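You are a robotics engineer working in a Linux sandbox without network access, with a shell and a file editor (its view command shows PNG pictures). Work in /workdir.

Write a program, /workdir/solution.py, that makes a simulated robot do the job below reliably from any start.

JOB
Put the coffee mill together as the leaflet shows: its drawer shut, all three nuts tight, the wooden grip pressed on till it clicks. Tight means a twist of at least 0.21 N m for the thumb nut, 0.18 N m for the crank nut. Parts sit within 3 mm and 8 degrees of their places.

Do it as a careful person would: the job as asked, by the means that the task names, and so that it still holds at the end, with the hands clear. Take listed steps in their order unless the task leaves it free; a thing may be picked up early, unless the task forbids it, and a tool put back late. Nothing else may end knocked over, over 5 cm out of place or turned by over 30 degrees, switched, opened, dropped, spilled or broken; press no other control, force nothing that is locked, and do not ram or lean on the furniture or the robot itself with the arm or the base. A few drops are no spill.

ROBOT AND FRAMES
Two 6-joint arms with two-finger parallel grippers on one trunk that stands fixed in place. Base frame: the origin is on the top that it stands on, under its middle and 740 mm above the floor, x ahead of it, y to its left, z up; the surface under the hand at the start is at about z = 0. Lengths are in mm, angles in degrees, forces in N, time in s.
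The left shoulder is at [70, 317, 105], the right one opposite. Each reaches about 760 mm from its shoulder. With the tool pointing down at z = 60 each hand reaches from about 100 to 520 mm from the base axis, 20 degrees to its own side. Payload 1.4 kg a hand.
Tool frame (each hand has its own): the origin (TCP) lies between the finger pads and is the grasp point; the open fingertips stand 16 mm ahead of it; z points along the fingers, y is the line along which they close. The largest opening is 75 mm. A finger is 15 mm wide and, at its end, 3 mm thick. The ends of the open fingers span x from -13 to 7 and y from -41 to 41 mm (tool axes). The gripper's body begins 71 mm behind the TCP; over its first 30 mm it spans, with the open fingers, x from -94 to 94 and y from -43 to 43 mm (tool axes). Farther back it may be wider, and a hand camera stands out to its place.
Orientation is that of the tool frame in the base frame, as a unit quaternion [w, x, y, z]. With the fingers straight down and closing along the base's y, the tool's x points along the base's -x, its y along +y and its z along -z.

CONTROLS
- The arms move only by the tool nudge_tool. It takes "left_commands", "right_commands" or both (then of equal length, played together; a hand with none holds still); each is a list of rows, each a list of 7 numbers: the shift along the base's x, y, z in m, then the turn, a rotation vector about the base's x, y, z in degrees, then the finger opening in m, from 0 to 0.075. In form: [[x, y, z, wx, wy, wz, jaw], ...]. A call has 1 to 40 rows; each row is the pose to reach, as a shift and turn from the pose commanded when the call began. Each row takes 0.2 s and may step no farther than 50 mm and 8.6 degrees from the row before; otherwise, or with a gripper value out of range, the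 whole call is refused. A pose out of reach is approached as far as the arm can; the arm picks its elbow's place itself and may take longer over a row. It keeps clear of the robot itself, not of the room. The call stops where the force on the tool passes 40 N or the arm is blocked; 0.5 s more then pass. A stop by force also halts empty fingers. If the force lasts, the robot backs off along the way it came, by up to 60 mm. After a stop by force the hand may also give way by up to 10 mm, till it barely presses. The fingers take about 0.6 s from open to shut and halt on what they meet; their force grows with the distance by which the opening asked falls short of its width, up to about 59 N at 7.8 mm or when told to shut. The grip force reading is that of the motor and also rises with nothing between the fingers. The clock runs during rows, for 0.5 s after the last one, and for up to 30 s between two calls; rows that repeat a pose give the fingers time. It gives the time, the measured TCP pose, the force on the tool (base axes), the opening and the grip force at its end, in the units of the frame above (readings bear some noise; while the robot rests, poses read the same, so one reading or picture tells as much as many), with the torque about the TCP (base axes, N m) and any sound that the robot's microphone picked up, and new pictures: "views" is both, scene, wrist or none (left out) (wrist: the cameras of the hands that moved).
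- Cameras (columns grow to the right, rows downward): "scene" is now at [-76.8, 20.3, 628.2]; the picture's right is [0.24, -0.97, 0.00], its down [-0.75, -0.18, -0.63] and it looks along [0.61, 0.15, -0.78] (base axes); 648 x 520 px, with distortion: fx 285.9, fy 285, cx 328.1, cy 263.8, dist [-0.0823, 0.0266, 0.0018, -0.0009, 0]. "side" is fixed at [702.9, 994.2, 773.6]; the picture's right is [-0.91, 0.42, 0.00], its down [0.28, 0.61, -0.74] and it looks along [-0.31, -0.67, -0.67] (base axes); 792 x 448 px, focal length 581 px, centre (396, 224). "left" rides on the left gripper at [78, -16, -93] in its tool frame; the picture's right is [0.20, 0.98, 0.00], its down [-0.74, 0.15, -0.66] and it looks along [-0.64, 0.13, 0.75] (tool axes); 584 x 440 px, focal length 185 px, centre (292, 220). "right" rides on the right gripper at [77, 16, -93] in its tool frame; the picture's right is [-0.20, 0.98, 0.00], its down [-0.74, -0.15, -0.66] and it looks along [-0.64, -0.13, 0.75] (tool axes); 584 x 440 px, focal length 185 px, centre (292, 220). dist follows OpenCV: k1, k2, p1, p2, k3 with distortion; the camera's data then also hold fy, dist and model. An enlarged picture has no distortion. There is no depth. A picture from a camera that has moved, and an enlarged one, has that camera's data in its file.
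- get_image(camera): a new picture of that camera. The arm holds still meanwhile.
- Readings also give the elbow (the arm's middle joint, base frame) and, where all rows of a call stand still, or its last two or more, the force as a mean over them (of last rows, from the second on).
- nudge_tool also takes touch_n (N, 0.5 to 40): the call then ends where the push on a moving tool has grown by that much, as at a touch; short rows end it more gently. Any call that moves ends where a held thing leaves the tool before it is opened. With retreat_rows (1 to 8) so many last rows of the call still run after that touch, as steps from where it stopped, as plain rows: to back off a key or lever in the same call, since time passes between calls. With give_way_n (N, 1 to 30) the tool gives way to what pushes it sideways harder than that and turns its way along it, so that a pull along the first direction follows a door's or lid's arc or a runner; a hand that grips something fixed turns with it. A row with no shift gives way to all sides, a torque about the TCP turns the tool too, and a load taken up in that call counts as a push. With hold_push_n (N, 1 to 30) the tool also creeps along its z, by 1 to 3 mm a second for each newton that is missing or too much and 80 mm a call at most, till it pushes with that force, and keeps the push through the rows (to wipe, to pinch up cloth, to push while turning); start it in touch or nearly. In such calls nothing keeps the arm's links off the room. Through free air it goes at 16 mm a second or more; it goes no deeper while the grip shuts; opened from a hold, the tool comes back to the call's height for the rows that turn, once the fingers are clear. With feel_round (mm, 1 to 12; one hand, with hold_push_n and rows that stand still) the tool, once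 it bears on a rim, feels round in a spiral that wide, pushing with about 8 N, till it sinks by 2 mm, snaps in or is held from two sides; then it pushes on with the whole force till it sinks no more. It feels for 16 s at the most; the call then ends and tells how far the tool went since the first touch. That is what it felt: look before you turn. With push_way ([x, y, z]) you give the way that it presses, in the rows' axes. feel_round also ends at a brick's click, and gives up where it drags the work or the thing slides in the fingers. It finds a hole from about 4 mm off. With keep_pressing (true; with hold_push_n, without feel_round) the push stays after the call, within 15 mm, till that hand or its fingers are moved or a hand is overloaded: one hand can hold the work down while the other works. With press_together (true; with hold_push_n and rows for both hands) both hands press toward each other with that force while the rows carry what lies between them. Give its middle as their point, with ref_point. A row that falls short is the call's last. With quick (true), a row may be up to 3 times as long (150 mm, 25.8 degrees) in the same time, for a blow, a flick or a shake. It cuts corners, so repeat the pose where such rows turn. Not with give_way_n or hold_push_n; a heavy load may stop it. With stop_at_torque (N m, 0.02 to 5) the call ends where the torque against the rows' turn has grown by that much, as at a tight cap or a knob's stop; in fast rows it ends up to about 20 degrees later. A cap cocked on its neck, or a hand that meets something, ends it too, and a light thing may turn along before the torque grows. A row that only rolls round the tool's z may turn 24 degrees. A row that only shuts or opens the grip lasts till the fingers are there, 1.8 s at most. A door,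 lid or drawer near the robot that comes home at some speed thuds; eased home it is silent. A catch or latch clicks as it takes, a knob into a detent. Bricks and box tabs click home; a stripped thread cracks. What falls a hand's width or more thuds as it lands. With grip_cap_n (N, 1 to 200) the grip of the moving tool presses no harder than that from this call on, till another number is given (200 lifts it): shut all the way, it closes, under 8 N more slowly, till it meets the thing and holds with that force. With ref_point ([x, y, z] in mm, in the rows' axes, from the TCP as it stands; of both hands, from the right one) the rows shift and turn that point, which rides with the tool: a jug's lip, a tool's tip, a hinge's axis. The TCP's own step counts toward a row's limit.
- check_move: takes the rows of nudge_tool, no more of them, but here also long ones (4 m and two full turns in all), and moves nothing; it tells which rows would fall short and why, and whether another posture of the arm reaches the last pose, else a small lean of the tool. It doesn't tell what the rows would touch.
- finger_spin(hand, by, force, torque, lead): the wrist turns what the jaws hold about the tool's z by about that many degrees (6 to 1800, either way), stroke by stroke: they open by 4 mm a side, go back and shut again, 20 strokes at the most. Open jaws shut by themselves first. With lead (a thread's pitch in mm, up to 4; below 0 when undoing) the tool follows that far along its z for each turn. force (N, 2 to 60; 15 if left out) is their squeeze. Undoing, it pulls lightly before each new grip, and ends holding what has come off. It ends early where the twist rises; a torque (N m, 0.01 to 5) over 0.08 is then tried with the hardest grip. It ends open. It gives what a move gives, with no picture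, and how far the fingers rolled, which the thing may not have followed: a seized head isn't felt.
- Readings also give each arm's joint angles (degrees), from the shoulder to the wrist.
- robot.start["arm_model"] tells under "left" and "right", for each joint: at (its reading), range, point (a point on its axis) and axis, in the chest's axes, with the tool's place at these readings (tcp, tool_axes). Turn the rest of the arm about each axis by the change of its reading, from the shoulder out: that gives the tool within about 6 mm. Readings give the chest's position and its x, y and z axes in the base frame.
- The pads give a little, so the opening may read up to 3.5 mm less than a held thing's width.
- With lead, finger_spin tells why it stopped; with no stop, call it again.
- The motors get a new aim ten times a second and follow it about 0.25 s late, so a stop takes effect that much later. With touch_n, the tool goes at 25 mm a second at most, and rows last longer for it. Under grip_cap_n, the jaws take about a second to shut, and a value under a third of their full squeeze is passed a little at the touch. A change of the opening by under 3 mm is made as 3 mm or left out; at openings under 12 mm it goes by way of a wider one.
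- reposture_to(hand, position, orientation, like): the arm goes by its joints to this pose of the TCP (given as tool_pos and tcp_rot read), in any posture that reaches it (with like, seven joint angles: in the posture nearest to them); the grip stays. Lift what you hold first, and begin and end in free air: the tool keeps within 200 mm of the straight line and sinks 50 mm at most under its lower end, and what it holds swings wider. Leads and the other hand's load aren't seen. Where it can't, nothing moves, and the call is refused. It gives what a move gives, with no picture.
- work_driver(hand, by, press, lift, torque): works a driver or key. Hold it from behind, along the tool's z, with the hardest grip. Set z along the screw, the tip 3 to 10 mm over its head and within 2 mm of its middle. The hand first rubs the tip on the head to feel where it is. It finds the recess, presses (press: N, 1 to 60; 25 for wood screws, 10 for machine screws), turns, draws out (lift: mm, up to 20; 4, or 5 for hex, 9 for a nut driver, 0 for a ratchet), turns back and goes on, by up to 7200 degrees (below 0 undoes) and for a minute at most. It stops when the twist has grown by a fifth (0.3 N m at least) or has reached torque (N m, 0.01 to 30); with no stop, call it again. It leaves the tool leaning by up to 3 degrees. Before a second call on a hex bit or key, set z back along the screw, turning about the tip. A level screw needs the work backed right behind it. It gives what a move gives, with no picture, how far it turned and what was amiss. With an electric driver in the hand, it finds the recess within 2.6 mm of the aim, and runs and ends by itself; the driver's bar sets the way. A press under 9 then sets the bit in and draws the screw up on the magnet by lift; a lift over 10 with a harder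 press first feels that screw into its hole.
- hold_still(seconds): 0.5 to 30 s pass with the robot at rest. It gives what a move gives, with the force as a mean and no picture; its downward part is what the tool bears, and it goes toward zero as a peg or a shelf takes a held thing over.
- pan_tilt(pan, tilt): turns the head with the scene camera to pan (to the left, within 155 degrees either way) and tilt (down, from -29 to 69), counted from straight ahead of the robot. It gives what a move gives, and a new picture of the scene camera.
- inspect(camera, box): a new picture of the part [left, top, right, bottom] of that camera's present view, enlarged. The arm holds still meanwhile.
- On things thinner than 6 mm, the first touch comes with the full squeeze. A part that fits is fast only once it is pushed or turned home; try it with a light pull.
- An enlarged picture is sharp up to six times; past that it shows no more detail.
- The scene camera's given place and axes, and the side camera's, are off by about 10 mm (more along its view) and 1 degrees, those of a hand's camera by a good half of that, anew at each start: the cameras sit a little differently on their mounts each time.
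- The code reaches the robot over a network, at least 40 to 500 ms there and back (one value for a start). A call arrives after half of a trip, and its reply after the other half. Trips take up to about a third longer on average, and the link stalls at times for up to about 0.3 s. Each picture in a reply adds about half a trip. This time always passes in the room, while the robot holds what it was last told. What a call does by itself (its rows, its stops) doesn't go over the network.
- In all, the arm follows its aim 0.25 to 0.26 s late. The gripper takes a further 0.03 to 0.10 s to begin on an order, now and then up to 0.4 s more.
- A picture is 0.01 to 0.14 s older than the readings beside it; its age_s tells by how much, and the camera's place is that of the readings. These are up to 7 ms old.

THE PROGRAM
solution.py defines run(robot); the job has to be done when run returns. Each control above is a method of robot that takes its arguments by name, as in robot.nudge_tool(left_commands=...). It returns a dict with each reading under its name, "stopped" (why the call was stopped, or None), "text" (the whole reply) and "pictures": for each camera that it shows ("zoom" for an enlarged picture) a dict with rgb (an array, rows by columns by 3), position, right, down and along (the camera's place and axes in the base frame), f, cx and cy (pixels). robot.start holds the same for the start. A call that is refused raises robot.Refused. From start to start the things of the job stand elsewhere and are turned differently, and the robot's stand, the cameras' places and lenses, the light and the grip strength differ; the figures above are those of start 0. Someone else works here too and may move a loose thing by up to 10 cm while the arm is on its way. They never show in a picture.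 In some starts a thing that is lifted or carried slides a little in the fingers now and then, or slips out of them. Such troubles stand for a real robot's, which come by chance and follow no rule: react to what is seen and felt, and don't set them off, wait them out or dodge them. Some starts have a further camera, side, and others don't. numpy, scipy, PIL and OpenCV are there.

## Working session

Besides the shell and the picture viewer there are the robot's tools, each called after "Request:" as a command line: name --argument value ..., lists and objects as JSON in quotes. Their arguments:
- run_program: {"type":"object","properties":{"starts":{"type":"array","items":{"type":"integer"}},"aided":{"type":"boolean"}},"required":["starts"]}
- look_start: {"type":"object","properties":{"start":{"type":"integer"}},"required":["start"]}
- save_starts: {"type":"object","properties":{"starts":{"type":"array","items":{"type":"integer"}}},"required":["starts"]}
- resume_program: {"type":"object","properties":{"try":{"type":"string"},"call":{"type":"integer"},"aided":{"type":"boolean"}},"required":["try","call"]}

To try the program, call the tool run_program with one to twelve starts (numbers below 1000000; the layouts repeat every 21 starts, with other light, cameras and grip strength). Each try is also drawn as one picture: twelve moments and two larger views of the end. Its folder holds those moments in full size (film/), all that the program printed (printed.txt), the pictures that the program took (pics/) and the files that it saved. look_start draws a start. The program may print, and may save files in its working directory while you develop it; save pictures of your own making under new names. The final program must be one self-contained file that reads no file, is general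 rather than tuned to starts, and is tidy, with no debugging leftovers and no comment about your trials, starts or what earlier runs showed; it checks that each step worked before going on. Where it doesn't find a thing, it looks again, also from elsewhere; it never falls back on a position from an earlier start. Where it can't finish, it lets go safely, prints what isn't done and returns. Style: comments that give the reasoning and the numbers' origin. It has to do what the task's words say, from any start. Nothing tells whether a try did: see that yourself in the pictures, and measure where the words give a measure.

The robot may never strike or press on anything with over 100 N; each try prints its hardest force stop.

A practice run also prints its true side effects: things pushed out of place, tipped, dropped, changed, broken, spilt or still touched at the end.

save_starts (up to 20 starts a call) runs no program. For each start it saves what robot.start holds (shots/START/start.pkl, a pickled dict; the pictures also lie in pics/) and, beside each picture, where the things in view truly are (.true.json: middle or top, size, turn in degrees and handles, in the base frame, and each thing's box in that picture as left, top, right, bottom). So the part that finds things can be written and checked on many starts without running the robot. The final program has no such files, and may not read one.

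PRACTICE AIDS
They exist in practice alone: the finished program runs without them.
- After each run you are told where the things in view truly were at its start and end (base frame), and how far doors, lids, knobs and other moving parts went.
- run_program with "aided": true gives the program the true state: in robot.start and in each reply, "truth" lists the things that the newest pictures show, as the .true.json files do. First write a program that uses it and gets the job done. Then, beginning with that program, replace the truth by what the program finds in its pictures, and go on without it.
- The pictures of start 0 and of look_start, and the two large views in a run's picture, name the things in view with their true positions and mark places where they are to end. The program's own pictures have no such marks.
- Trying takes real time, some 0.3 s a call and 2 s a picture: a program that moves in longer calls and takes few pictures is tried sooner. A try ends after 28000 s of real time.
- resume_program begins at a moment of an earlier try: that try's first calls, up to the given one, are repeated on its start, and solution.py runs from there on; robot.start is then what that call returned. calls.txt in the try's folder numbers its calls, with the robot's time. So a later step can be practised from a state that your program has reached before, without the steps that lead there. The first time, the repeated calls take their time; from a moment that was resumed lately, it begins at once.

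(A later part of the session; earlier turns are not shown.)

```bash
cd /workdir && cat src/a_geom.py | sed -n 60,187p
```

```text
    T = np.eye(4)
    T[:3, 3] = p
    if R is not None:
        T[:3, :3] = R
    return T


def flat(x, y, yaw=0.0, z=0.0):
    """Pose of a thing that stands upright."""
    return pose((x, y, z), rz(yaw))


def inv(T):
    return pose(-T[:3, :3].T @ T[:3, 3], T[:3, :3].T)


def apply(T, points):
    return np.asarray(points, float) @ T[:3, :3].T + T[:3, 3]


def shifted(T, shift):
    return pose(T[:3, 3] + shift, T[:3, :3])


def turned(T, turn, about):
    """T turned by a rotation vector (base axes) about a point."""
    R = rot(turn)
    return pose(about + R @ (T[:3, 3] - about), R @ T[:3, :3])


def between(A, B, share):
    turn = rotvec(B[:3, :3] @ A[:3, :3].T)
    return pose(A[:3, 3] + share * (B[:3, 3] - A[:3, 3]), rot(share * turn) @ A[:3, :3])


def apart(A, B):
    """Distance and angle between two poses."""
    return norm(A[:3, 3] - B[:3, 3]), norm(rotvec(A[:3, :3] @ B[:3, :3].T))


def heading(v):
    return math.degrees(math.atan2(v[1], v[0]))


def along(angle):
    return rz(angle)[:, 0]


def yaw_of(T):
    return heading(T[:3, 0])


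def tilt_of(T):
    return math.degrees(math.acos(np.clip(T[2, 2], -1, 1)))


def tool_rot(facing, lean=0.0):
    """Tool axes with the jaws closing level. The hand camera looks toward `facing`; a positive
    lean tips the fingers that way too (camera low), a negative one lifts the camera."""
    return rz(facing) @ ry(180 - lean)


# --------------------------------------------------------------------------------------
# Arm kinematics. The link lengths and ranges are those of robot.start["arm_model"].
# Joints, alike for both arms: azimuth, shoulder, elbow, wrist pitch, wrist yaw, roll.
# --------------------------------------------------------------------------------------

SIDES = ("left", "right")
ARM_FOOT = {"left": vec(60, 300, 105), "right": vec(60, -300, 105)}
SHOULDER_OUT, UPPER_ARM, FOREARM, WRIST = 20.0, 264.0, vec(-60, 0, 245), 74.0
HAND = vec(44, 0, 166.3)            # the TCP, from where the wrist's yaw and roll axes cross
FOREARM_LENGTH = norm(FOREARM)
FOREARM_BEND = math.degrees(math.atan2(-FOREARM[0], FOREARM[2]))
# The elbow is straight at FOREARM_BEND; it is kept 10 degrees short of that, where the arm
# could no longer follow a row outward. The rest stay 4 degrees inside their stops.
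JOINT_LOW = vec(-144, -84, FOREARM_BEND + 10, -84, -80, -114)
JOINT_HIGH = vec(144, 114, 171, 85, 80, 114)


def joints_from_reading(side, angles):
    sign = -1 if side == "left" else 1
    return vec(sign * angles[0], angles[1], angles[3], angles[4], sign * (angles[5] - 90), sign * angles[6])


def reading_from_joints(side, q):
    sign = -1 if side == "left" else 1
    return [float(angle) for angle in (sign * q[0], q[1], 0, q[2], q[3], 90 + sign * q[4], sign * q[5])]


def arm_points(side, q):
    """Shoulder, elbow, wrist, the wrist's crossing point, and the tool's pose."""
    R = rz(q[0])
    shoulder = ARM_FOOT[side] + R[:, 0] * SHOULDER_OUT
    elbow = shoulder + R @ ry(q[1])[:, 2] * UPPER_ARM
    wrist = elbow + R @ ry(q[1] + q[2]) @ FOREARM
    R = R @ ry(q[1] + q[2] + q[3])
    cross = wrist + R[:, 2] * WRIST
    R = R @ rx(q[4]) @ rz(q[5])
    return shoulder, elbow, wrist, cross, pose(cross + R @ HAND, R)


def forward(side, q):
    return arm_points(side, q)[4]


def solve_arm(side, T):
    """Joint angles for a tool pose, whatever their ranges; None if the arm is too short."""
    d = T[:3, 3] - T[:3, :3] @ HAND - ARM_FOOT[side]
    azimuth = heading(d)
    M = rz(-azimuth) @ T[:3, :3]
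    yaw = math.asin(max(-1.0, min(1.0, -M[1, 2])))
    pitch = math.atan2(M[0, 2], M[2, 2]) % (2 * math.pi)
    roll = math.atan2(M[1, 0], M[1, 1])
    out = math.hypot(d[0], d[1]) - SHOULDER_OUT - WRIST * math.sin(pitch)
    up = d[2] - WRIST * math.cos(pitch)
    cosine = (out ** 2 + up ** 2 - UPPER_ARM ** 2 - FOREARM_LENGTH ** 2) / (2 * UPPER_ARM * FOREARM_LENGTH)
    if abs(cosine) > 1:
        return None
    bend = math.acos(cosine)
    shoulder = math.atan2(out, up) - math.atan2(FOREARM_LENGTH * math.sin(bend), UPPER_ARM + FOREARM_LENGTH * cosine)
    shoulder, elbow = math.degrees(shoulder), math.degrees(bend) + FOREARM_BEND
    return vec(azimuth, shoulder, elbow, math.degrees(pitch) - shoulder - elbow, math.degrees(yaw), math.degrees(roll))


def slack(side, T):
    """Degrees that the tightest joint has left at this tool pose; below 0 it is out of reach."""
    q = solve_arm(side, T)
    return -99.0 if q is None else float(min((q - JOINT_LOW).min(), (JOINT_HIGH - q).min()))
```

```bash
cd /workdir && ./lg 034_start48 "STEP 5" 2>/dev/null | head -60 | cut -c1-220; sed -n 222,245p runs/035_start48/replies.txt | head -0; grep -n "^#23[3-9]\|^#24[0-3]" runs/035_start48/replies.txt | cut -c1-330
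```

```text
STEP 5 put the outer burr on #199 295s cpu 40 real 428
 > rake #200 295s cpu 41 outer burr way(left lean 55 w0 score -10 extra blk [])
 sight_loose v73 #202 outer burr left => fit(0.72 n592 s3.3 [ 1.5 -0.8 -4.1 0. 0.4 -2.2]) 
 sight_loose v74 #210 outer burr left => fit(0.74 n574 s3.6 [-10.2 5.8 -3.8 -0. 0.5 -0.1]) 
 > clear #210 313s cpu 42 way(left lean 51 w35 score -13 extra blk ['crank nut']) None 0.0
 > take_thing #210 313s cpu 42 crank nut way(left lean 28 w27 score 20 extra blk [])
 sight_loose v75 #212 crank nut left => fit(0.65 n168 s0.7 [-3.1 -0.5 0.1 0. 0.1 0.5]) 
 sight_held v76 #217 left => fit(0.73 n145 s0.8 [-0. -0.1 -0.7 0.5 1.6 -0. ]) 
 > put_down #217 324s cpu 43 way(left lean 28 w27 score 20 extra blk [])
 sight_held v77 #219 left => fit(0.71 n152 s0.7 [-0.1 -0.1 -0.1 0.7 0. 0. ]) 
 > take_thing #223 332s cpu 43 outer burr way(left lean 51 w35 score 7 extra blk [])
 sight_loose v78 #225 outer burr left => fit(0.67 n542 s1.5 [-0.3 0.2 -1.8 0. 0. 0.7]) 
 sight_held v79 #229 left => fit(0.65 n301 s0.6 [ 0. -0.3 0.2 -0. 0.7 0.4]) 
 sight_held v80 #231 left => fit(0.61 n526 s1.6 [ 0.1 -0. -0.9 3.2 -1.7 0.9]) 
 sight_case v81 #232 left 0.5 => None 
 > feel_in #233 348s cpu 44 left
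 !! #234 353s nudge_tool stopped in row 17 (left hand): the arm was blocked; the commanded pose is now the measured one ["left joints allow a turn about the tool's z of: 
 TROUBLE #235 354s stopped in row 17 (left hand): the arm was blocked; the commanded pose is now the measured one ['fit', 'put_on', 'w', 'feel_in', 'line', 'glide', 'play
 !! #239 364s nudge_tool stopped in row 32 (left hand): the arm was blocked; the commanded pose is now the measured one ["left joints allow a turn about the tool's z of: 
 TROUBLE #239 364s stopped in row 32 (left hand): the arm was blocked; the commanded pose is now the measured one ['fit', 'put_on', 'travel', 'follow', 'glide', 'play']
 !! #244 367s nudge_tool None ['left hand out of reach, approached as far as the arm can: row 1 (row 1: joint 3, 4 at its end (1 is at the shoulder); short by 9.0 mm and 
 TROUBLE #244 367s the arm couldn't follow ['fit', 'put_on', 'travel', 'follow', 'glide', 'play']
 !! #249 370s nudge_tool None ['left hand out of reach, approached as far as the arm can: row 1 (row 1: joint 3, 4 at its end (1 is at the shoulder); short by 13.0 mm and
 TROUBLE #249 370s the arm couldn't follow ['fit', 'put_on', 'travel', 'follow', 'glide', 'play']
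 !! #254 373s nudge_tool None ['left hand out of reach, approached as far as the arm can: row 1 (row 1: joint 3, 4 at its end (1 is at the shoulder); short by 8.0 mm and 
 TROUBLE #254 373s the arm couldn't follow ['fit', 'put_on', 'travel', 'follow', 'glide', 'play']
 !! #259 376s nudge_tool None ['left hand out of reach, approached as far as the arm can: row 1 (row 1: joint 3, 4 at its end (1 is at the shoulder); short by 12.0 mm and
 TROUBLE #259 376s the arm couldn't follow ['fit', 'put_on', 'travel', 'follow', 'glide', 'play']
FAILED #259 376s the arm couldn't follow
 > put_away #261 377s cpu 47 left
 > put_down #261 377s cpu 47 way(left lean 55 w35 score 10 extra blk [])
 !! #262 378s nudge_tool None ['left hand out of reach, approached as far as the arm can: row 1 (row 1: joint 3, 4 at its end (1 is at the shoulder); short by 10.0 mm and
END drawer TRUE [ -1.2 -57.3 14. ] yaw 0 tilt 0
FINISHED #265 380s rss 209 cpu 47 real 524

34:#233 351.3 [363] nudge_tool [4] ["left joints allow a turn about the tool's z of: [110.0, -120.0]"] ('left', [444.8, 131.3, 56.9], [4.0, -1.2, -0.6], 41.8, 0.1, [21.5, 16.6, 0.0, 103.7, 29.5, 83.4, -3.8])
35:#234 353.8 [365] nudge_tool [9] ["left joints allow a turn about the tool's z of: [140.0, -100.0]"] ('left', [674.9, 129.7, 63.5], [-13.0, 3.8, -2.3], 51.8, 0.1, [17.6, 60.9, 0.0, 35.8, 39.1, 102.5, 17.2])
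36:#235 353.8 [366] inspect ['left', 4] [] None
37:#236 356.3 [368] nudge_tool [7] ["left joints allow a turn about the tool's z of: [140.0, -100.0]"] ('left', [683.1, 129.2, 21.1], [-5.6, 0.9, -0.4], 51.8, 0.0, [17.5, 64.4, 0.0, 38.5, 33.3, 103.0, 17.7])
38:#237 357.3 [368] nudge_tool [2] ["left joints allow a turn about the tool's z of: [140.0, -100.0]"] ('left', [684.4, 129.5, 21.5], [1.9, -0.3, 1.0], 51.8, 0.1, [17.5, 64.3, 0.0, 38.9, 32.6, 103.3, 17.8])
39:#238 359.0 [371] nudge_tool [2] ["left joints allow a turn about the tool's z of: [140.0, -100.0]"] ('left', [683.1, 130.7, 19.4], [-5.6, 1.7, -0.4], 35.6, 59.5, [17.4, 63.9, 0.0, 39.9, 32.2, 103.0, 17.7])
40:#239 360.8 [373] nudge_tool [6] ["left joints allow a turn about the tool's z of: [140.0, -100.0]"] ('left', [674.3, 131.2, 47.1], [-0.5, -0.5, -2.7], 35.6, 59.6, [17.5, 60.6, 0.0, 39.8, 36.0, 103.0, 17.8])
41:#240 360.8 [374] inspect ['left', 4] [] None
42:#241 368.6 [384] nudge_tool [34] ["left joints allow a turn about the tool's z of: [50.0, -180.0]"] ('left', [334.4, -45.6, 128.0], [1.3, 0.2, -1.1], 35.3, 59.7, [39.1, 24.9, 0.0, 80.0, 56.5, 43.4, -59.0])
43:#242 368.6 [384] inspect ['left', 4] [] None
44:#243 368.6 [386] inspect ['left', 4] [] None
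```

```bash
cd /workdir && cat src/f_room.py
```

```text
# --------------------------------------------------------------------------------------
# Keeping clear. The arm is a heap of balls (x, y, z, radius); everything else is blocks.
# --------------------------------------------------------------------------------------

def finger_balls():
    balls = []
    for z in (13.9, 10, 5, 0, -6, -13, -21, -30, -40, -50):
        front, back, thick = (np.interp(z, FINGER[:, 0], FINGER[:, k]) for k in (2, 3, 5))
        radius = thick / 2
        count = int((front - back) / max(5, 1.5 * radius)) + 1
        balls += [(x, radius, z, radius) for x in np.linspace(back + 0.7 * radius, front - 0.7 * radius, count)]
    return np.array(balls + [(x, 16, -60, 12) for x in np.linspace(-84, -4, 6)])


FINGER_BALLS = finger_balls()
FINGERS = slice(12, 12 + 2 * len(FINGER_BALLS))         # where they are among a whole arm's balls
# The rack housing and the motor behind it, each with 3 mm to spare.
BODY_BALLS = np.array([(x, y, -74, 15) for x in np.linspace(-79, -9, 5) for y in np.linspace(-34, 34, 5)]
                      + [(-44, 0, z, 34) for z in (-100, -125, -150)] + [(-76, 0, -105, 20)])
# What is always there: the head's pole, and the arms' columns and foot plates.
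POLE = [post(45, 0, 70), post(28, 70, 700)]
FOOT = [post(52, 0, 150), slab(-39, 39, -102, 102, 0, 11)]
FIXTURES = [lathe([(52, 0), (52, 20), (28, 70)], "black", False, 12), lathe([(26, z) for z in range(0, 560, 60)], "black", False, 12).at(pose(R=ry(-16)))] + [
    mesh.at(flat(*ARM_FOOT[side][:2])) for side in SIDES
    for mesh in (cuboid(-37, 37, -101, 101, 0, 8, "black"), lathe([(42, 0), (56, 80), (56, 150)], "black", False, 12))]
SPHERE = np.array([unit(v) for v in itertools.product((-1, 0, 1), repeat=3) if any(v)])


def hand_balls(gap, camera):
    one = FINGER_BALLS + (0, gap / 2, 0, 0)
    stalk = [(*(vec(-16, 0, -110) * (1 - share) + camera * share), 8) for share in np.linspace(0.1, 0.85, 7)]
    return np.vstack([one, one * (1, -1, 1, 1), BODY_BALLS, stalk, [(*(camera + (5, 0, -6)), 19)]])


def link_balls(side, q):
    """Balls of the upper arm, forearm and wrist, with 8 mm to spare; and the tool's pose."""
    shoulder, elbow, wrist, cross, T = arm_points(side, q)
    knee = elbow + rz(q[0]) @ ry(q[1] + q[2]) @ vec(FOREARM[0], 0, 55)
    steps = np.linspace(0, 1, 5)[:, None]
    centres = np.vstack([shoulder + (0.2 + 0.8 * steps) * (elbow - shoulder), knee + steps * (wrist - knee), (wrist + cross) / 2, cross])
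    return np.c_[centres, [50] * 5 + [42] * 5 + [45, 45]], T


def placed_blocks(blocks, T):
    """Blocks in the base frame: x, y, cosine, sine, half length, half width, rounding, bottom, top."""
    blocks = np.asarray(blocks, float)
    centres = apply(T, np.c_[blocks[:, :2], np.zeros(len(blocks))])
    return np.c_[centres[:, :2], np.tile(T[:2, 0], (len(blocks), 1)), blocks[:, 2:5], blocks[:, 5:] + T[2, 3]]


def gaps_to(blocks, balls):
    """The distance from each ball (rows) to each block (columns); below 0 they overlap."""
    dx, dy = balls[:, :1] - blocks[:, 0], balls[:, 1:2] - blocks[:, 1]
    u = np.abs(dx * blocks[:, 2] + dy * blocks[:, 3]) - blocks[:, 4]
    v = np.abs(dy * blocks[:, 2] - dx * blocks[:, 3]) - blocks[:, 5]
    aside = np.hypot(np.maximum(u, 0), np.maximum(v, 0)) + np.minimum(np.maximum(u, v), 0) - blocks[:, 6]
    above = np.maximum(blocks[:, 7] - balls[:, 2:3], balls[:, 2:3] - blocks[:, 8])
    return np.hypot(np.maximum(aside, 0), np.maximum(above, 0)) + np.minimum(np.maximum(aside, above), 0) - balls[:, 3:]


def blocks_near(blocks, balls):
    reach = blocks[:, 4:7].sum(1, keepdims=True) + 60
    return ((blocks[:, :2] + reach > balls[:, :2].min(0)) & (blocks[:, :2] - reach < balls[:, :2].max(0))).all(1)


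def least_gap(balls, others):
    return float((np.linalg.norm(balls[:, None, :3] - others[:, :3], axis=2) - balls[:, 3:] - others[:, 3]).min())


def balls_of(kind):
    """Balls that fill a part's blocks, for when it is carried."""
    balls = []
    for x, y, a, b, rounding, low, high in kind.blocks:
        half = vec(a + rounding, b + rounding, (high - low) / 2)
        radius = min(half.min(), 12)
        grid = [np.linspace(-h + radius, h - radius, math.ceil((h - radius) / max(radius, 6)) + 1) for h in half]
        for u, v, w in itertools.product(*grid):
            out = math.hypot(u, v) / max(rounding - radius, 1e-6) if a == b == 0 else 0
            balls.append((x + u / max(out, 1), y + v / max(out, 1), (low + high) / 2 + w, radius))
    return np.array(balls)


class Room:
    """What one arm has to keep clear of, and paths through it."""

    def __init__(self, side, camera, blocks, other_arm, limits=()):
        self.side, self.camera, self.other_arm = side, camera, other_arm
        own, other = (placed_blocks(FOOT, flat(*ARM_FOOT[name][:2])) for name in (side, SIDES[side == "left"]))
        self.column, self.solids = own[:1], np.vstack([placed_blocks(POLE, np.eye(4)), own[1:], other, *blocks])
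        self.robot = np.vstack([self.solids[:len(POLE)], own, other, placed_blocks([post(75, 0, 400)], flat(*other[0, :2]))])
        self.limits = list(limits)          # the wall and the like, which only the arm's far half can reach
        self._hands = {}

    def balls(self, q, gap, load=None):
        """The arm at these true joint angles; `load` is balls in the tool frame."""
        if gap not in self._hands:
            self._hands[gap] = hand_balls(gap, self.camera)
        hand = self._hands[gap] if load is None else np.vstack([self._hands[gap], load])
        links, T = link_balls(self.side, q)
        return np.vstack([links, np.c_[apply(T, hand[:, :3]), hand[:, 3]]])

    def gaps(self, q, balls):
        """The clearance of each ball."""
        links, hand = balls[:FINGERS.start], balls[FINGERS.start:]
        gaps = balls[:, 2] - balls[:, 3]
        # With the wrist over its own column, the controller no longer knows which way to swing.
        own = min(gaps_to(self.column, hand).min() - 3, least_gap(hand[-40:], links[:4]),
                  ((links[[9, 11], :2] - ARM_FOOT[self.side][:2]) @ along(q[0])[:2]).min() - 50)
        # The controller itself keeps the arm off the robot, so a third of the margin does there.
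        gaps[0] = min(gaps[0], 3 * own, *(gaps_to(limit, balls[5:]).min() for limit in self.limits))
        if self.other_arm is not None:
            gaps[0] = min(gaps[0], least_gap(balls[::2], self.other_arm) - 15)
        near = blocks_near(self.solids, balls)
        return np.minimum(gaps, gaps_to(self.solids[near], balls).min(1)) if near.any() else gaps

    def crowding(self, balls):
        """By how much the arm comes within 55 mm of the robot, where the controller may refuse to go."""
        return max(55 - gaps_to(self.robot, balls[5::2]).min(), 0)

    def at_joints(self, q, gap, load=None):
        return float(self.gaps(q, self.balls(q, gap, load)).min())

    def at(self, T, gap, load=None):
        """The clearance at a tool pose; -99 if it is out of reach."""
        q = solve_arm(self.side, T)
        return -99.0 if q is None or (q < JOINT_LOW).any() or (q > JOINT_HIGH).any() else self.at_joints(q, gap, load)

    def free_run(self, a, b, gap, load, margin):
        """Whether the straight run between two sets of joint angles keeps the margin."""
        # The most that any point of the arm moves, in mm for each degree of each joint.
        travel = float(np.abs(b - a) @ vec(11, 11, 8, 5, 3.5, 2.2))
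        done = 0.0
        while done < travel:
            clear = self.at_joints(a + (b - a) * done / travel, gap, load)
            if clear < margin:
                return False
            done += max(6.0, min(clear, 60) - margin / 2)
        return True

    def path(self, a, b, gap, load=None, margin=18):
        """Joint angles to pass through from a to b, or None. Grows a tree from each end."""
        # The ends may lie close to things, so each first rises to where the margin holds.
        ends = [self.way_out(q, gap, load, margin) for q in (a, b)]
        margin = min(margin, *(self.at_joints(end[-1], gap, load) - 1 for end in ends))
        if margin < 2:
            return None

        def free(p, q):
            return self.free_run(p, q, gap, load, margin)

        dice = np.random.default_rng(0)
        trees = [[[end[-1]]] for end in ends]
        way = [ends[0][-1], ends[1][-1]] if free(ends[0][-1], ends[1][-1]) else None
        for attempt in range(600):
            if way:
                break
            # Halfway and higher is tried first; later the guesses stray ever farther.
            guess = a + (b - a) * dice.uniform(-0.1, 1.1, 6) + dice.normal(0, min(8 + attempt, 40), 6) - vec(0, 20, 5, 15, 0, 0) * dice.uniform(0, 1.5)
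            guess = np.clip(guess, JOINT_LOW, JOINT_HIGH)
            if self.at_joints(guess, gap, load) < margin:
                continue
            grown = []
            for tree in trees:
                branch = min(tree, key=lambda branch: norm(branch[-1] - guess))
                if free(branch[-1], guess):
                    tree.append(branch + [guess])
                    grown.append(tree[-1])
            if len(grown) == 2:
                way = grown[0] + grown[1][-2::-1]
        if way is None:
            return None
        short = [way[0]]
        while len(way) > 1:
            way = way[next(k for k in range(len(way) - 1, 0, -1) if k == 1 or free(way[0], way[k])):]
            short.append(way[0])
        return ends[0][:-1] + short + ends[1][-2::-1]

    def way_out(self, q, gap, load, margin):
        """Short steps from q, each to more clearance, till the margin holds."""
        way, clear = [q], self.at_joints(q, gap, load)
        while clear < margin + 2 and len(way) < 12:
            T = forward(self.side, way[-1])
            inward = unit((ARM_FOOT[self.side] - T[:3, 3]) * (1, 1, 0))
            steps = [shifted(T, 8 * unit(d)) for d in (Z, -T[:3, 2], Z + inward, inward, Z - inward, Z + T[:3, 1], Z - T[:3, 1])]
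            gained, best = max(((self.at(step, gap, load), step) for step in steps), key=lambda pair: pair[0])
            if gained < clear + 0.3:
                break
            way.append(solve_arm(self.side, best))
            clear = gained
        return way
```

```bash
cd /workdir && cat src/l_hands.py
```

```text
# --------------------------------------------------------------------------------------
# Taking, moving and putting down.
# --------------------------------------------------------------------------------------

class Hands(Planner):
    def __init__(self, robot):
        super().__init__(robot)
        self.under_way = None

    def begin(self, way):
        """Give the way's arm, with the other one out of its way."""
        arm, self.under_way = self.arms[way.side], way
        self.park(arm.other, avoid=way.balls)
        for T in way.tight:
            if not arm.may_reach(T, way.grasp.opening):
                self.shunned.append((way.side, T, math.inf))
                raise Barred("the arm would meet the robot")
        return arm

    def vet(self, way):
        """Find out whether a way is barred before anything is picked up for it."""
        if way.tight:
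            self.begin(way)

    def settle(self, arm, T, within=0.45, tries=6):
        """The joints stick and stop some 0.5 mm off, at random; nudge them till the TCP is at T."""
        for _ in range(tries):
            if norm((T[:3, 3] - arm.T[:3, 3]) * (1, 1, 0.5)) < within:
                return
            arm.trim(0.7)
            arm.play([arm.command_for(T)] * 2)

    def sink(self, arm, T, speed=25):
        """Lower the hand to T. Gives whether it got there: the joints' friction alone leaves it
        up to 1.2 mm short, and beyond that the arm bears on something with 3 N for each mm."""
        arm.line(T, speed=speed, rest=1)
        if 1.0 < arm.T[2, 3] - T[2, 3] < 2.0:
            arm.line(shifted(T, -1.5 * Z), speed=speed, rest=1)
        return arm.T[2, 3] - T[2, 3] < 1.0

    def come_in(self, arm, T, via):
        """The last of the way to a grasp, after the hand's droop has been made good."""
        arm.trim()
        arm.line(via, T, speed=60, rest=1)
        # Friction alone leaves it up to 5 mm off, but then one nudge helps.
        if norm(arm.T[:3, 3] - T[:3, 3]) < 7:
            self.settle(arm, T, 0.9, 1)
        if norm(arm.T[:3, 3] - T[:3, 3]) > 3.5:
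            arm.line(via, speed=60)
            raise Trouble("the fingers meet something")
        self.settle(arm, T, 0.9, 1)

    def close_on(self, arm, grasp, what, back=None, **options):
        """The pads give, so the opening reads about a millimetre under the width."""
        arm.grip(0, **options)
        if abs(arm.gap - grasp.width + 1) > 3:
            arm.grip(grasp.opening)
            arm.line(backed_off(arm.aimed, 30) if back is None else back, speed=60)
            raise Trouble(f"the fingers missed the {what}")

    def approach(self, arm, thing, way, distance=40):
        """Come near a thing on the table and look at it. Gives the way's goal as the hand's camera has it."""
        self.travel(arm, backed_off(way.goal @ way.grasp.tool, distance), way.grasp.opening)
        seen = self.sight_loose(thing, arm.side)
        if seen is None:
            self.forget(thing)
            raise Trouble(f"the {thing.kind.name} isn't where it was")
        before, T = thing.T, levelled(thing.kind, seen[1].T, thing.T)
        thing.lying, thing.doubt = shifted(T, (before - T)[2, 3] * Z), 3.0
        distance, angle = apart(before, thing.lying)
        if distance > 20 + thing.kind.radius / 5 or angle > 15:
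            raise Trouble(f"the {thing.kind.name} has been moved")
        return T @ inv(before) @ way.goal

    def take_thing(self, thing, way):
        arm, grasp = self.begin(way), way.grasp
        seen = self.approach(arm, thing, way)
        T = seen @ grasp.tool
        self.come_in(arm, T, backed_off(T, 20))
        self.close_on(arm, grasp, thing.kind.name)
        # Closing, the pads have centred it between them.
        hold = inv(arm.T) @ seen
        arm.held, arm.grasp, thing.holder = thing, grasp, arm
        arm.hold = shifted(hold, -(hold @ grasp.tool)[1, 3] * Y)
        arm.line(shifted(arm.aimed, 40 * Z) if thing.kind is SPINDLE else backed_off(arm.aimed, 32), speed=60, rest=1)
        arm.trim()
        self.check_hold(arm)

    @staticmethod
    def check_grip(arm):
        if arm.gap < arm.grasp.width - 4.5:
            raise Trouble(f"the {arm.held.kind.name} has slipped out")

    def check_hold(self, arm):
        """See that the thing is still in the fingers, and how."""
        self.check_grip(arm)
        return self.sight_held(arm) or self.sight_held(arm, slip=3)

    def let_go(self, arm, seat=None, more=10):
        thing = arm.held
        thing.seat, thing.holder, arm.held = seat, None, None
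        arm.grip(min(75, arm.grasp.width + more))

    def put_down(self, way):
        arm = self.begin(way)
        thing = arm.held
        self.travel(arm, backed_off(way.goal @ inv(arm.hold), 30))
        arm.trim()
        self.check_hold(arm)
        T = way.goal @ inv(arm.hold)
        arm.line(shifted(T, 5 * Z), speed=60)
        self.sink(arm, shifted(T, 0.5 * Z))
        thing.lying = levelled(thing.kind, thing.T, way.goal)
        thing.lying, thing.doubt = shifted(thing.lying, (way.goal - thing.lying)[2, 3] * Z), 3.0
        self.let_go(arm, more=14)
        arm.line(backed_off(arm.aimed, 35))
        arm.trim()

    def rake(self, thing, way):
        """Draw or push a thing along the table, and see how far it has come."""
        arm = self.begin(way)
        T = self.approach(arm, thing, way, 30) @ way.grasp.tool
        arm.trim()
        arm.line(shifted(T, 8 * Z), speed=40, rest=1)
        self.settle(arm, shifted(T, 8 * Z), 0.7, 3)
        arm.line(T, speed=20, rest=1)
        arm.line(shifted(T, way.extra), speed=25)
        arm.line(backed_off(shifted(T, way.extra), 30), rest=1)
        thing.lying, thing.doubt = shifted(thing.lying, way.extra / 2), 10.0
        seen = self.sight_loose(thing, arm.side)
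        if seen:
            self.lay(thing, *seen)
        else:
            self.forget(thing)
            raise Trouble(f"the {thing.kind.name} was lost from sight")

    def clear(self, way, keep_out=None, depth=0):
        """Move the first loose thing out of a way."""
        if depth > 2:
            raise Trouble("too much is in the way")
        self.shift(way.blockers[0], (), way.balls if keep_out is None else np.vstack([way.balls, keep_out]), depth + 1)

    def shift(self, thing, wanted=(), keep_out=None, depth=0):
        """Make one move toward having a thing where a wanted way can take it, or else out of the way."""
        judge = Judge(self, [thing])
        holds = ranked(way for side in SIDES for grasp in GRASPS[thing.kind] + SHIFTS.get(thing.kind, [])
                       for way in judge.picks(thing.kind, thing.T, side, grasp)[:1])
        far = min(norm(thing.middle - foot) for foot in ARM_FOOT.values()) > 560
        way = holds[0] if holds else self.rake_way(thing) if far else self.push_way(thing)
        if way is None:
            raise Trouble(f"the {thing.kind.name} is out of reach")
        if way.blockers:
            return self.clear(way, keep_out, depth)
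        if not holds:
            return self.rake(thing, way)
        # A few of each arm's holds are enough to choose from.
        holds = [hold for side in SIDES for hold in [hold for hold in holds if hold.side == side and not hold.blockers][:4]]
        plan = self.put_aside_way(thing, holds, wanted, keep_out) or self.put_aside_way(thing, holds, (), keep_out)
        if plan is None:
            raise Trouble(f"there is no room for the {thing.kind.name}")
        self.vet(plan[1])
        self.take_thing(thing, plan[0])
        return self.put_down(plan[1])

    def put_away(self, arm):
        """Put what the hand holds down on a free spot."""
        hold = Way(arm.side, Grasp(arm.grasp.width, inv(arm.hold)), None, 0, None, [])
        plan = self.put_aside_way(arm.held, [hold])
        if plan is None:
            raise Trouble(f"there is no room for the {arm.held.kind.name}")
        self.put_down(plan[1])

    def fetch(self, kind, find_ways):
        """Get a part into a hand such that one of the ways to put it on is open. Gives that way."""
        for _ in range(14):
            ways = find_ways()
            if not ways:
                raise Trouble(f"no hand can put the {kind.name} on")
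            arm = next((arm for arm in self.arms.values() if arm.held), None)
            if arm:
                way = best(way for way in ways if way.side == arm.side and way.grasp is arm.grasp and arm.held.kind is kind)
                if way:
                    self.begin(way)
                    return way
                self.put_away(arm)
            things = [thing for thing in self.things if thing.kind is kind and thing.seat is None]
            if ways[0].blockers and ways[0].blockers[0] not in things:
                self.clear(ways[0])
                continue
            # Putting it down and taking it anew is worth 12 points of a way's score.
            good = [way for way in ways if set(way.blockers) <= set(things) and (way.score > ways[0].score - 12 or kind is SPINDLE)]
            options = [(way.score + pick.score, thing, way, pick) for thing in things for judge in [Judge(self, [thing])]
                       for way in good for pick in judge.picks(kind, thing.T, way.side, way.grasp)[:1]]
            if options:
                _, thing, way, pick = max(options, key=lambda option: option[0])
                if not pick.blockers:
                    self.vet(way)
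                    self.take_thing(thing, pick)
                    self.begin(way)
                    return way
                if thing.in_block:
                    self.clear(pick)
                    continue
            thing = min(things, key=lambda thing: norm(thing.middle - ARM_FOOT[ways[0].side]))
            if thing.in_block:
                raise Trouble("no hand reaches both the spindle and the case")
            self.shift(thing, good[:6] or ways[:1])
        raise Trouble(f"the {kind.name} couldn't be brought to hand")

    def slide_case(self, way):
        """The case drags with some 12 N, which bends the soft wrist by 10 degrees. So it goes by short
        steps, each aimed past its goal by most of what the joints are lagging."""
        arm, grasp = self.begin(way), way.grasp
        self.travel(arm, shifted(self.bearings.case() @ grasp.tool, 35 * Z), grasp.opening)
        self.find_case(arm.side)
        T = self.bearings.case() @ grasp.tool
        self.come_in(arm, T, shifted(T, 15 * Z))
        self.close_on(arm, grasp, CASE.name)
        hold = inv(arm.T) @ self.bearings.case()
        try:
            for _ in range(70):
                now = arm.T @ hold
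                now = flat(*now[:2, 3], yaw_of(now))
                self.bearings.forget_case(now, 6, 5)
                distance, angle = apart(now, way.goal)
                if distance < 5 and angle < 3 or arm.gap < grasp.width - 6:
                    break
                wanted = solve_arm(arm.side, between(now, way.goal, min(1, 12 / (distance + 1e-6), 5 / (angle + 1e-6))) @ inv(hold))
                aimed = solve_arm(arm.side, arm.aim)
                if wanted is None or aimed is None:
                    break
                aim = forward(arm.side, aimed + 0.9 * (wanted - arm.true_q))
                arm.play([between(arm.aim, aim, share) for share in (1 / 3, 2 / 3, 1)], pressing=True)
        finally:
            arm.line(arm.T, rest=1)
            arm.grip(grasp.opening)
            arm.line(shifted(arm.aimed, 35 * Z), rest=1)
            arm.trim()
        if not self.find_case(arm.side):
            self.park(arm)
            if not self.find_case("scene"):
                raise Trouble("the case was lost from sight")

    def place_case(self, *needs):
        """Have the case stand where the last of these needs is met; if it has to move, preferably an earlier one."""
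        for _ in range(20):
            if needs[-1](self.bearings.case()):
                return
            way = next(filter(None, map(self.case_move, needs)), None)
            if way is None:
                raise Trouble("there is no place for the case at which the hands can work")
            judge = Judge(self)
            for _ in range(12):
                way.blockers = judge.in_the_way(way.balls)[0]
                if not way.blockers:
                    self.slide_case(way)
                    break
                self.clear(way)
                judge = Judge(self)
        raise Trouble("the case couldn't be brought within reach")
```

```bash
cd /workdir && cat src/m_mill.py | sed -n 1,260p
```

```text
# --------------------------------------------------------------------------------------
# Putting the mill together. Each step may be begun again after any trouble.
# --------------------------------------------------------------------------------------

class Thread:
    """A nut runs down freely for about `turns` turns. It is then tightened to `torque` N m."""

    def __init__(self, pitch, turns, torque):
        self.pitch, self.turns, self.torque = pitch, turns, torque


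# Over 0.55 N m a thumb nut would turn the case. The crank nut takes up to 0.25 just to level the crank.
THREADS = {THUMB_NUT: Thread(1.25, 6.1, 0.28), CRANK_NUT: Thread(1.0, 6.4, 0.33)}


class Mill(Hands):
    def seated(self, kind, stud=None):
        """The part of this kind that is on the mill, or on that stud; else None."""
        return next((thing for thing in self.things if thing.kind is kind and thing.seat is not None
                     and (stud is None or thing.seat[0, 3] * stud > 0)), None)

    @property
    def crank(self):
        """The way that the crank points, in the case's frame."""
        return yaw_of(self.the(CRANK).seat)

    def feel_in(self, arm, P):
        """Lower the held part to where it is let go; P is its pose when seated. The wrist is too soft
        to slide a part about, so it is dabbed down where the hole most likely is, and each miss rules
        out what lies around. Gives P as it was felt."""
        kind, fitting = arm.held.kind, FITTINGS[arm.held.kind]
        ticks = np.arange(-20, 21) * 0.35
        grid = np.stack(np.meshgrid(ticks, ticks, 0, indexing="ij"), -1)[:, :, 0]
        offsets, higher = grid @ rz(heading(arm.T[:3, 1]) - 90).T, 0.0

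        def tool(P, height):
            return shifted(P, (height + higher - fitting.seat) * Z) @ inv(arm.hold)

        def height():
            return arm.held.T[2, 3] - P[2, 3] + fitting.seat - higher

        for gate in fitting.gates:
            # The pads leave less doubt across the fingers than along them.
            belief = (1 + ((grid / (4.5 if kind is SPINDLE else 3, 1.8, 1)) ** 2).sum(2)) ** -3
            floor = max(gate - 7, fitting.release)
            for dab, twist in enumerate(itertools.cycle(fitting.twists if gate == fitting.gates[-1] else (0,))):
                landed = offsets.reshape(-1, 3)[ndimage.gaussian_filter(belief, fitting.capture / 0.7).argmax()]
                aim = shifted(P, landed) @ flat(0, 0, twist)
                if dab or gate == fitting.gates[0]:
                    # Coming from above, the joints have taken up their play before the last step.
                    arm.line(tool(aim, gate + 8), tool(aim, gate + 3), speed=40, rest=1)
                    self.settle(arm, tool(aim, gate + 3), max(0.5, fitting.capture / 2.5), 3)
                    landed = (arm.held.T - P)[:3, 3] * (1, 1, 0)
                if self.sink(arm, tool(aim, gate - 3)):
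                    self.sink(arm, tool(aim, floor))
                self.check_grip(arm)
                if height() < floor + 2.2:
                    break
                if dab == 17:
                    raise Trouble(f"the {kind.name} doesn't go on")
                belief *= 1 - 0.85 * np.exp(-(((offsets - landed) ** 2).sum(2) / fitting.capture ** 2) ** 2)
                higher = min(higher + max(height() - gate, 0), 4)
                arm.line(tool(aim, gate + 5), speed=40)
            P = aim
        if floor > fitting.release:
            self.sink(arm, tool(P, fitting.release), 40)
        if height() > fitting.release + 3:
            raise Trouble(f"the {kind.name} sticks on its way")
        return P

    def rise(self, arm, by):
        arm.trim()
        while by > 5 and slack(arm.side, shifted(arm.aimed, by * Z)) < -3:
            by -= 3
        arm.line(shifted(arm.aimed, max(by, 1) * Z), speed=70, rest=1)

    def put_on(self, kind, find_ways):
        """Fetch a part, put it on and open the fingers. Gives the way in which that was done."""
        way, fitting = self.fetch(kind, find_ways), FITTINGS[kind]
        arm = self.arms[way.side]
        self.travel(arm, shifted(self.bearings.case() @ way.goal, (fitting.hover - fitting.seat) * Z) @ inv(arm.hold))
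        arm.trim()
        self.check_hold(arm)
        if not self.find_case(arm.side):
            self.find_case("scene")
        P = self.bearings.case() @ way.goal
        if kind is SPINDLE:
            self.sight_tilt(arm)
        top = self.sight_spindle(arm.side) if kind in (CRANK, CRANK_NUT) else None
        if top is not None:
            P = pose(top + (fitting.seat - SPINDLE_TOP) * Z, P[:3, :3])
        if kind is GRIP:
            self.sight_crank(arm.side)
            P = pose(apply(self.the(CRANK).T, (CRANK_THROW, 0, 10)), P[:3, :3])
        try:
            P = inv(self.bearings.case()) @ self.feel_in(arm, P)
        except Trouble:
            self.rise(arm, fitting.hover - arm.held.T[2, 3])
            raise
        # A nut rests where its thread begins, and the grip where it begins to bind.
        self.let_go(arm, shifted(P, (fitting.release - fitting.seat) * Z) if kind in (*THREADS, GRIP) else pose(way.goal[:3, 3], P[:3, :3]))
        return way

    def fit(self, kind, find_ways=None):
        """Put on a part that needs no fastening, and see that it has got to its seat."""
        fitting = FITTINGS[kind]
        if not self.seated(kind):
            arm = self.arms[self.put_on(kind, find_ways or (lambda: self.fitting_ways(kind, self.bearings.case()))).side]
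            self.rise(arm, fitting.hover - fitting.release)
            self.check_seat(self.seated(kind), arm)

    def check_seat(self, thing, arm):
        """See a part on its seat. Unseen it may just be hidden, unless it turns up on the table."""
        if self.sight_seated(thing, arm.side, (1, 1, 2), (1, 1, 2)):
            return
        self.park(arm)
        if self.sight_seated(thing, "scene", (1, 1, 2), (1, 1, 2)):
            return
        thing.unsure = True
        self.search("scene", (thing.kind,), toppled=True)
        for other in [other for other in self.things if other.faint and other.loose]:
            self.confirm(other)
        thing.unsure = thing.kind not in self.missing()
        if thing.unsure:
            self.things.remove(thing)
            raise Trouble(f"the {thing.kind.name} has fallen off")

    def fit_crank(self):
        """Of the four ways in which it fits the spindle's square, one in which the nut can be tightened is liked best."""
        C, first = self.bearings.case(), yaw_of(self.the(SPINDLE).seat)
        worth = {crank: max((way.extra for way in self.crank_nut_ways(C, crank)), default=0) / 4 for crank in first + np.arange(0, 360, 90)}

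        def find_ways():
            ways = []
            for crank, bonus in worth.items():
                for way in self.fitting_ways(CRANK, self.bearings.case(), [seat_of(CRANK, crank)]):
                    way.score += bonus
                    ways.append(way)
            return ranked(ways)

        self.fit(CRANK, find_ways)

    def set_crank(self, seat):
        grip = self.seated(GRIP)
        if grip:
            grip.seat = seat @ inv(self.the(CRANK).seat) @ grip.seat
        self.the(CRANK).seat = seat

    def sight_crank(self, name):
        """It turns freely, and droops by some 4 degrees until its nut is tight."""
        for turn in (5, 20):
            fit = self.sight_seated(self.the(CRANK), name, 1.0, (2, 2, turn))
            if fit:
                self.set_crank(inv(self.bearings.case()) @ fit.T)
                return True
        return False

    def reach_crank(self, way):
        """Bring the open fingers around the crank's pin or grip. Gives the arm."""
        arm, point, self.under_way = self.arms[way.side], way.grasp.tool[:3, 3], way
        T = way.goal @ way.grasp.tool
        self.travel(arm, T @ pose((0, 0, -40)), max(way.grasp.opening, 34))
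        self.sight_crank(arm.side)
        moved = apply(self.the(CRANK).T, point) - T[:3, 3]
        if norm(moved) > 15:
            raise Trouble("the crank has turned")
        self.come_in(arm, shifted(T, moved), shifted(T, moved) @ pose((0, 0, -25)))
        return arm

    def leave_crank(self, arm, opening):
        arm.grip(max(opening, 34))
        arm.line(arm.aimed @ pose((0, 0, -35)), speed=70, rest=1)
        arm.trim()

    def swing_crank(self, goals, before):
        """Turn the crank till it points the nearest of these ways."""
        for _ in range(8):
            turns = sorted((wrap(goal - self.crank) for goal in goals), key=abs)
            if abs(turns[0]) < 4:
                return
            grasps = KNOB_GRASPS if self.seated(GRIP) else PIN_GRASPS
            way = next(filter(None, (self.swing_way(self.crank, turn, grasps, before) for turn in turns)), None)
            if way is None:
                break
            self.begin(way)
            arm = self.reach_crank(way)
            self.close_on(arm, way.grasp, CRANK.name, arm.aimed @ pose((0, 0, -35)))
            droop = (arm.aimed - way.goal @ way.grasp.tool)[2, 3] * Z
            try:
                arm.line(*(shifted(T, droop) for T in way.extra), speed=70, rest=1)
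                self.set_crank(flat(0, 0, way.turn) @ self.the(CRANK).seat)
            finally:
                self.leave_crank(arm, way.grasp.opening)
            self.sight_crank(arm.side)
        raise Trouble("the crank can't be turned to where it is wanted")

    def screw(self, nut, way, helper=None):
        """Turn a nut clockwise, stroke by stroke, till it is tight. The open fingers are around it."""
        arm, thread, fitting = self.arms[way.side], THREADS[nut.kind], FITTINGS[nut.kind]
        width, end = way.grasp.width, way.extra / 2
        P, angle, stalled = pose(nut.T[:3, 3], (self.bearings.case() @ way.goal)[:3, :3]), 0.0, False

        def arc(first, last, step):
            # The hand sinks with the thread, and bears down by up to 0.7 mm more so that the thread takes.
            turns = np.linspace(first, last, math.ceil(abs(last - first) / step) + 1)
            return [arm.command_for(P @ flat(0, 0, turn, (turn - end) / way.extra * (sinking + 0.7)) @ way.grasp.tool) for turn in turns]

        limit = nut.turned + 360 * (thread.turns + 3)
        while nut.turned < limit:
            sinking = min(thread.pitch * way.extra / 360, P[2, 3] - fitting.seat)
            back = [arm.aim] * 2 + arc(angle, end, 17)[1:] + arc(end, end, 1) * 3
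            jaws = [width + 9] * (len(back) - 2) + [width - 9] * 2
            if nut.turned + way.extra < 360 * (thread.turns - 0.8):
                forth, tight = arc(end, -end, 15)[1:], False
                arm.play(back + forth, jaws + [width - 9] * len(forth), quick=True)
            else:
                # A stop comes 0.25 s late, in which the torque grows by 0.016 N m a degree; so these strokes are slow.
                arm.play(back, jaws, quick=True)
                tight = bool(arm.play(arc(end, end - 36, 3)[1:] if stalled else arc(end, -end, 7)[1:], stop_at_torque=thread.torque)["stopped"])
            if abs(arm.gap - width + 1) > 3.5:
                raise Trouble(f"the fingers lost the {nut.kind.name}")
            angle = yaw_of(inv(P) @ arm.T @ inv(way.grasp.tool))
            nut.turned += end - angle
            self.stroked(nut, arm, helper, tight, angle)
            # It is tight when a fresh grip can't take it any farther either.
            if tight and stalled:
                return
            stalled = tight
            # Where the nut has drawn the hand, there its axis lies.
            P = shifted(P, 0.4 * (arm.T - arm.aimed)[:3, 3] * (1, 1, 0) - sinking * (end - angle) / way.extra * Z)
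            nut.seat[2, 3] = P[2, 3]
            # The nut levels the crank, which lifts its pin; the other hand goes along.
            if helper and abs((helper.T - helper.aimed)[2, 3]) > 1.2:
                helper.play([shifted(helper.aim, (helper.T - helper.aimed)[2, 3] * Z)])
        raise Trouble(f"the {nut.kind.name} doesn't get tight")

    def stroked(self, *a):
        pass

    def fasten(self, kind, find_ways, stud=None):
        """Put a nut on and tighten it."""
        def middle():
            return pose(self.seated(kind, stud).T[:3, 3], (self.bearings.case() @ way.goal)[:3, :3]) @ way.grasp.tool

        if self.seated(kind, stud):
            way = best(find_ways())
            if way is None or way.blockers:
                raise Trouble(f"no hand can turn the {kind.name}")
            arm, T = self.begin(way), middle()
            self.travel(arm, shifted(T, 22 * Z), way.grasp.opening)
            self.come_in(arm, T, shifted(T, 12 * Z))
        else:
            way = self.put_on(kind, find_ways)
        arm, nut, helper = self.arms[way.side], self.seated(kind, stud), None
        try:
            if way.helper:
                helper = self.reach_crank(way.helper)
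                self.close_on(helper, way.helper.grasp, CRANK.name, helper.aimed @ pose((0, 0, -35)))
```

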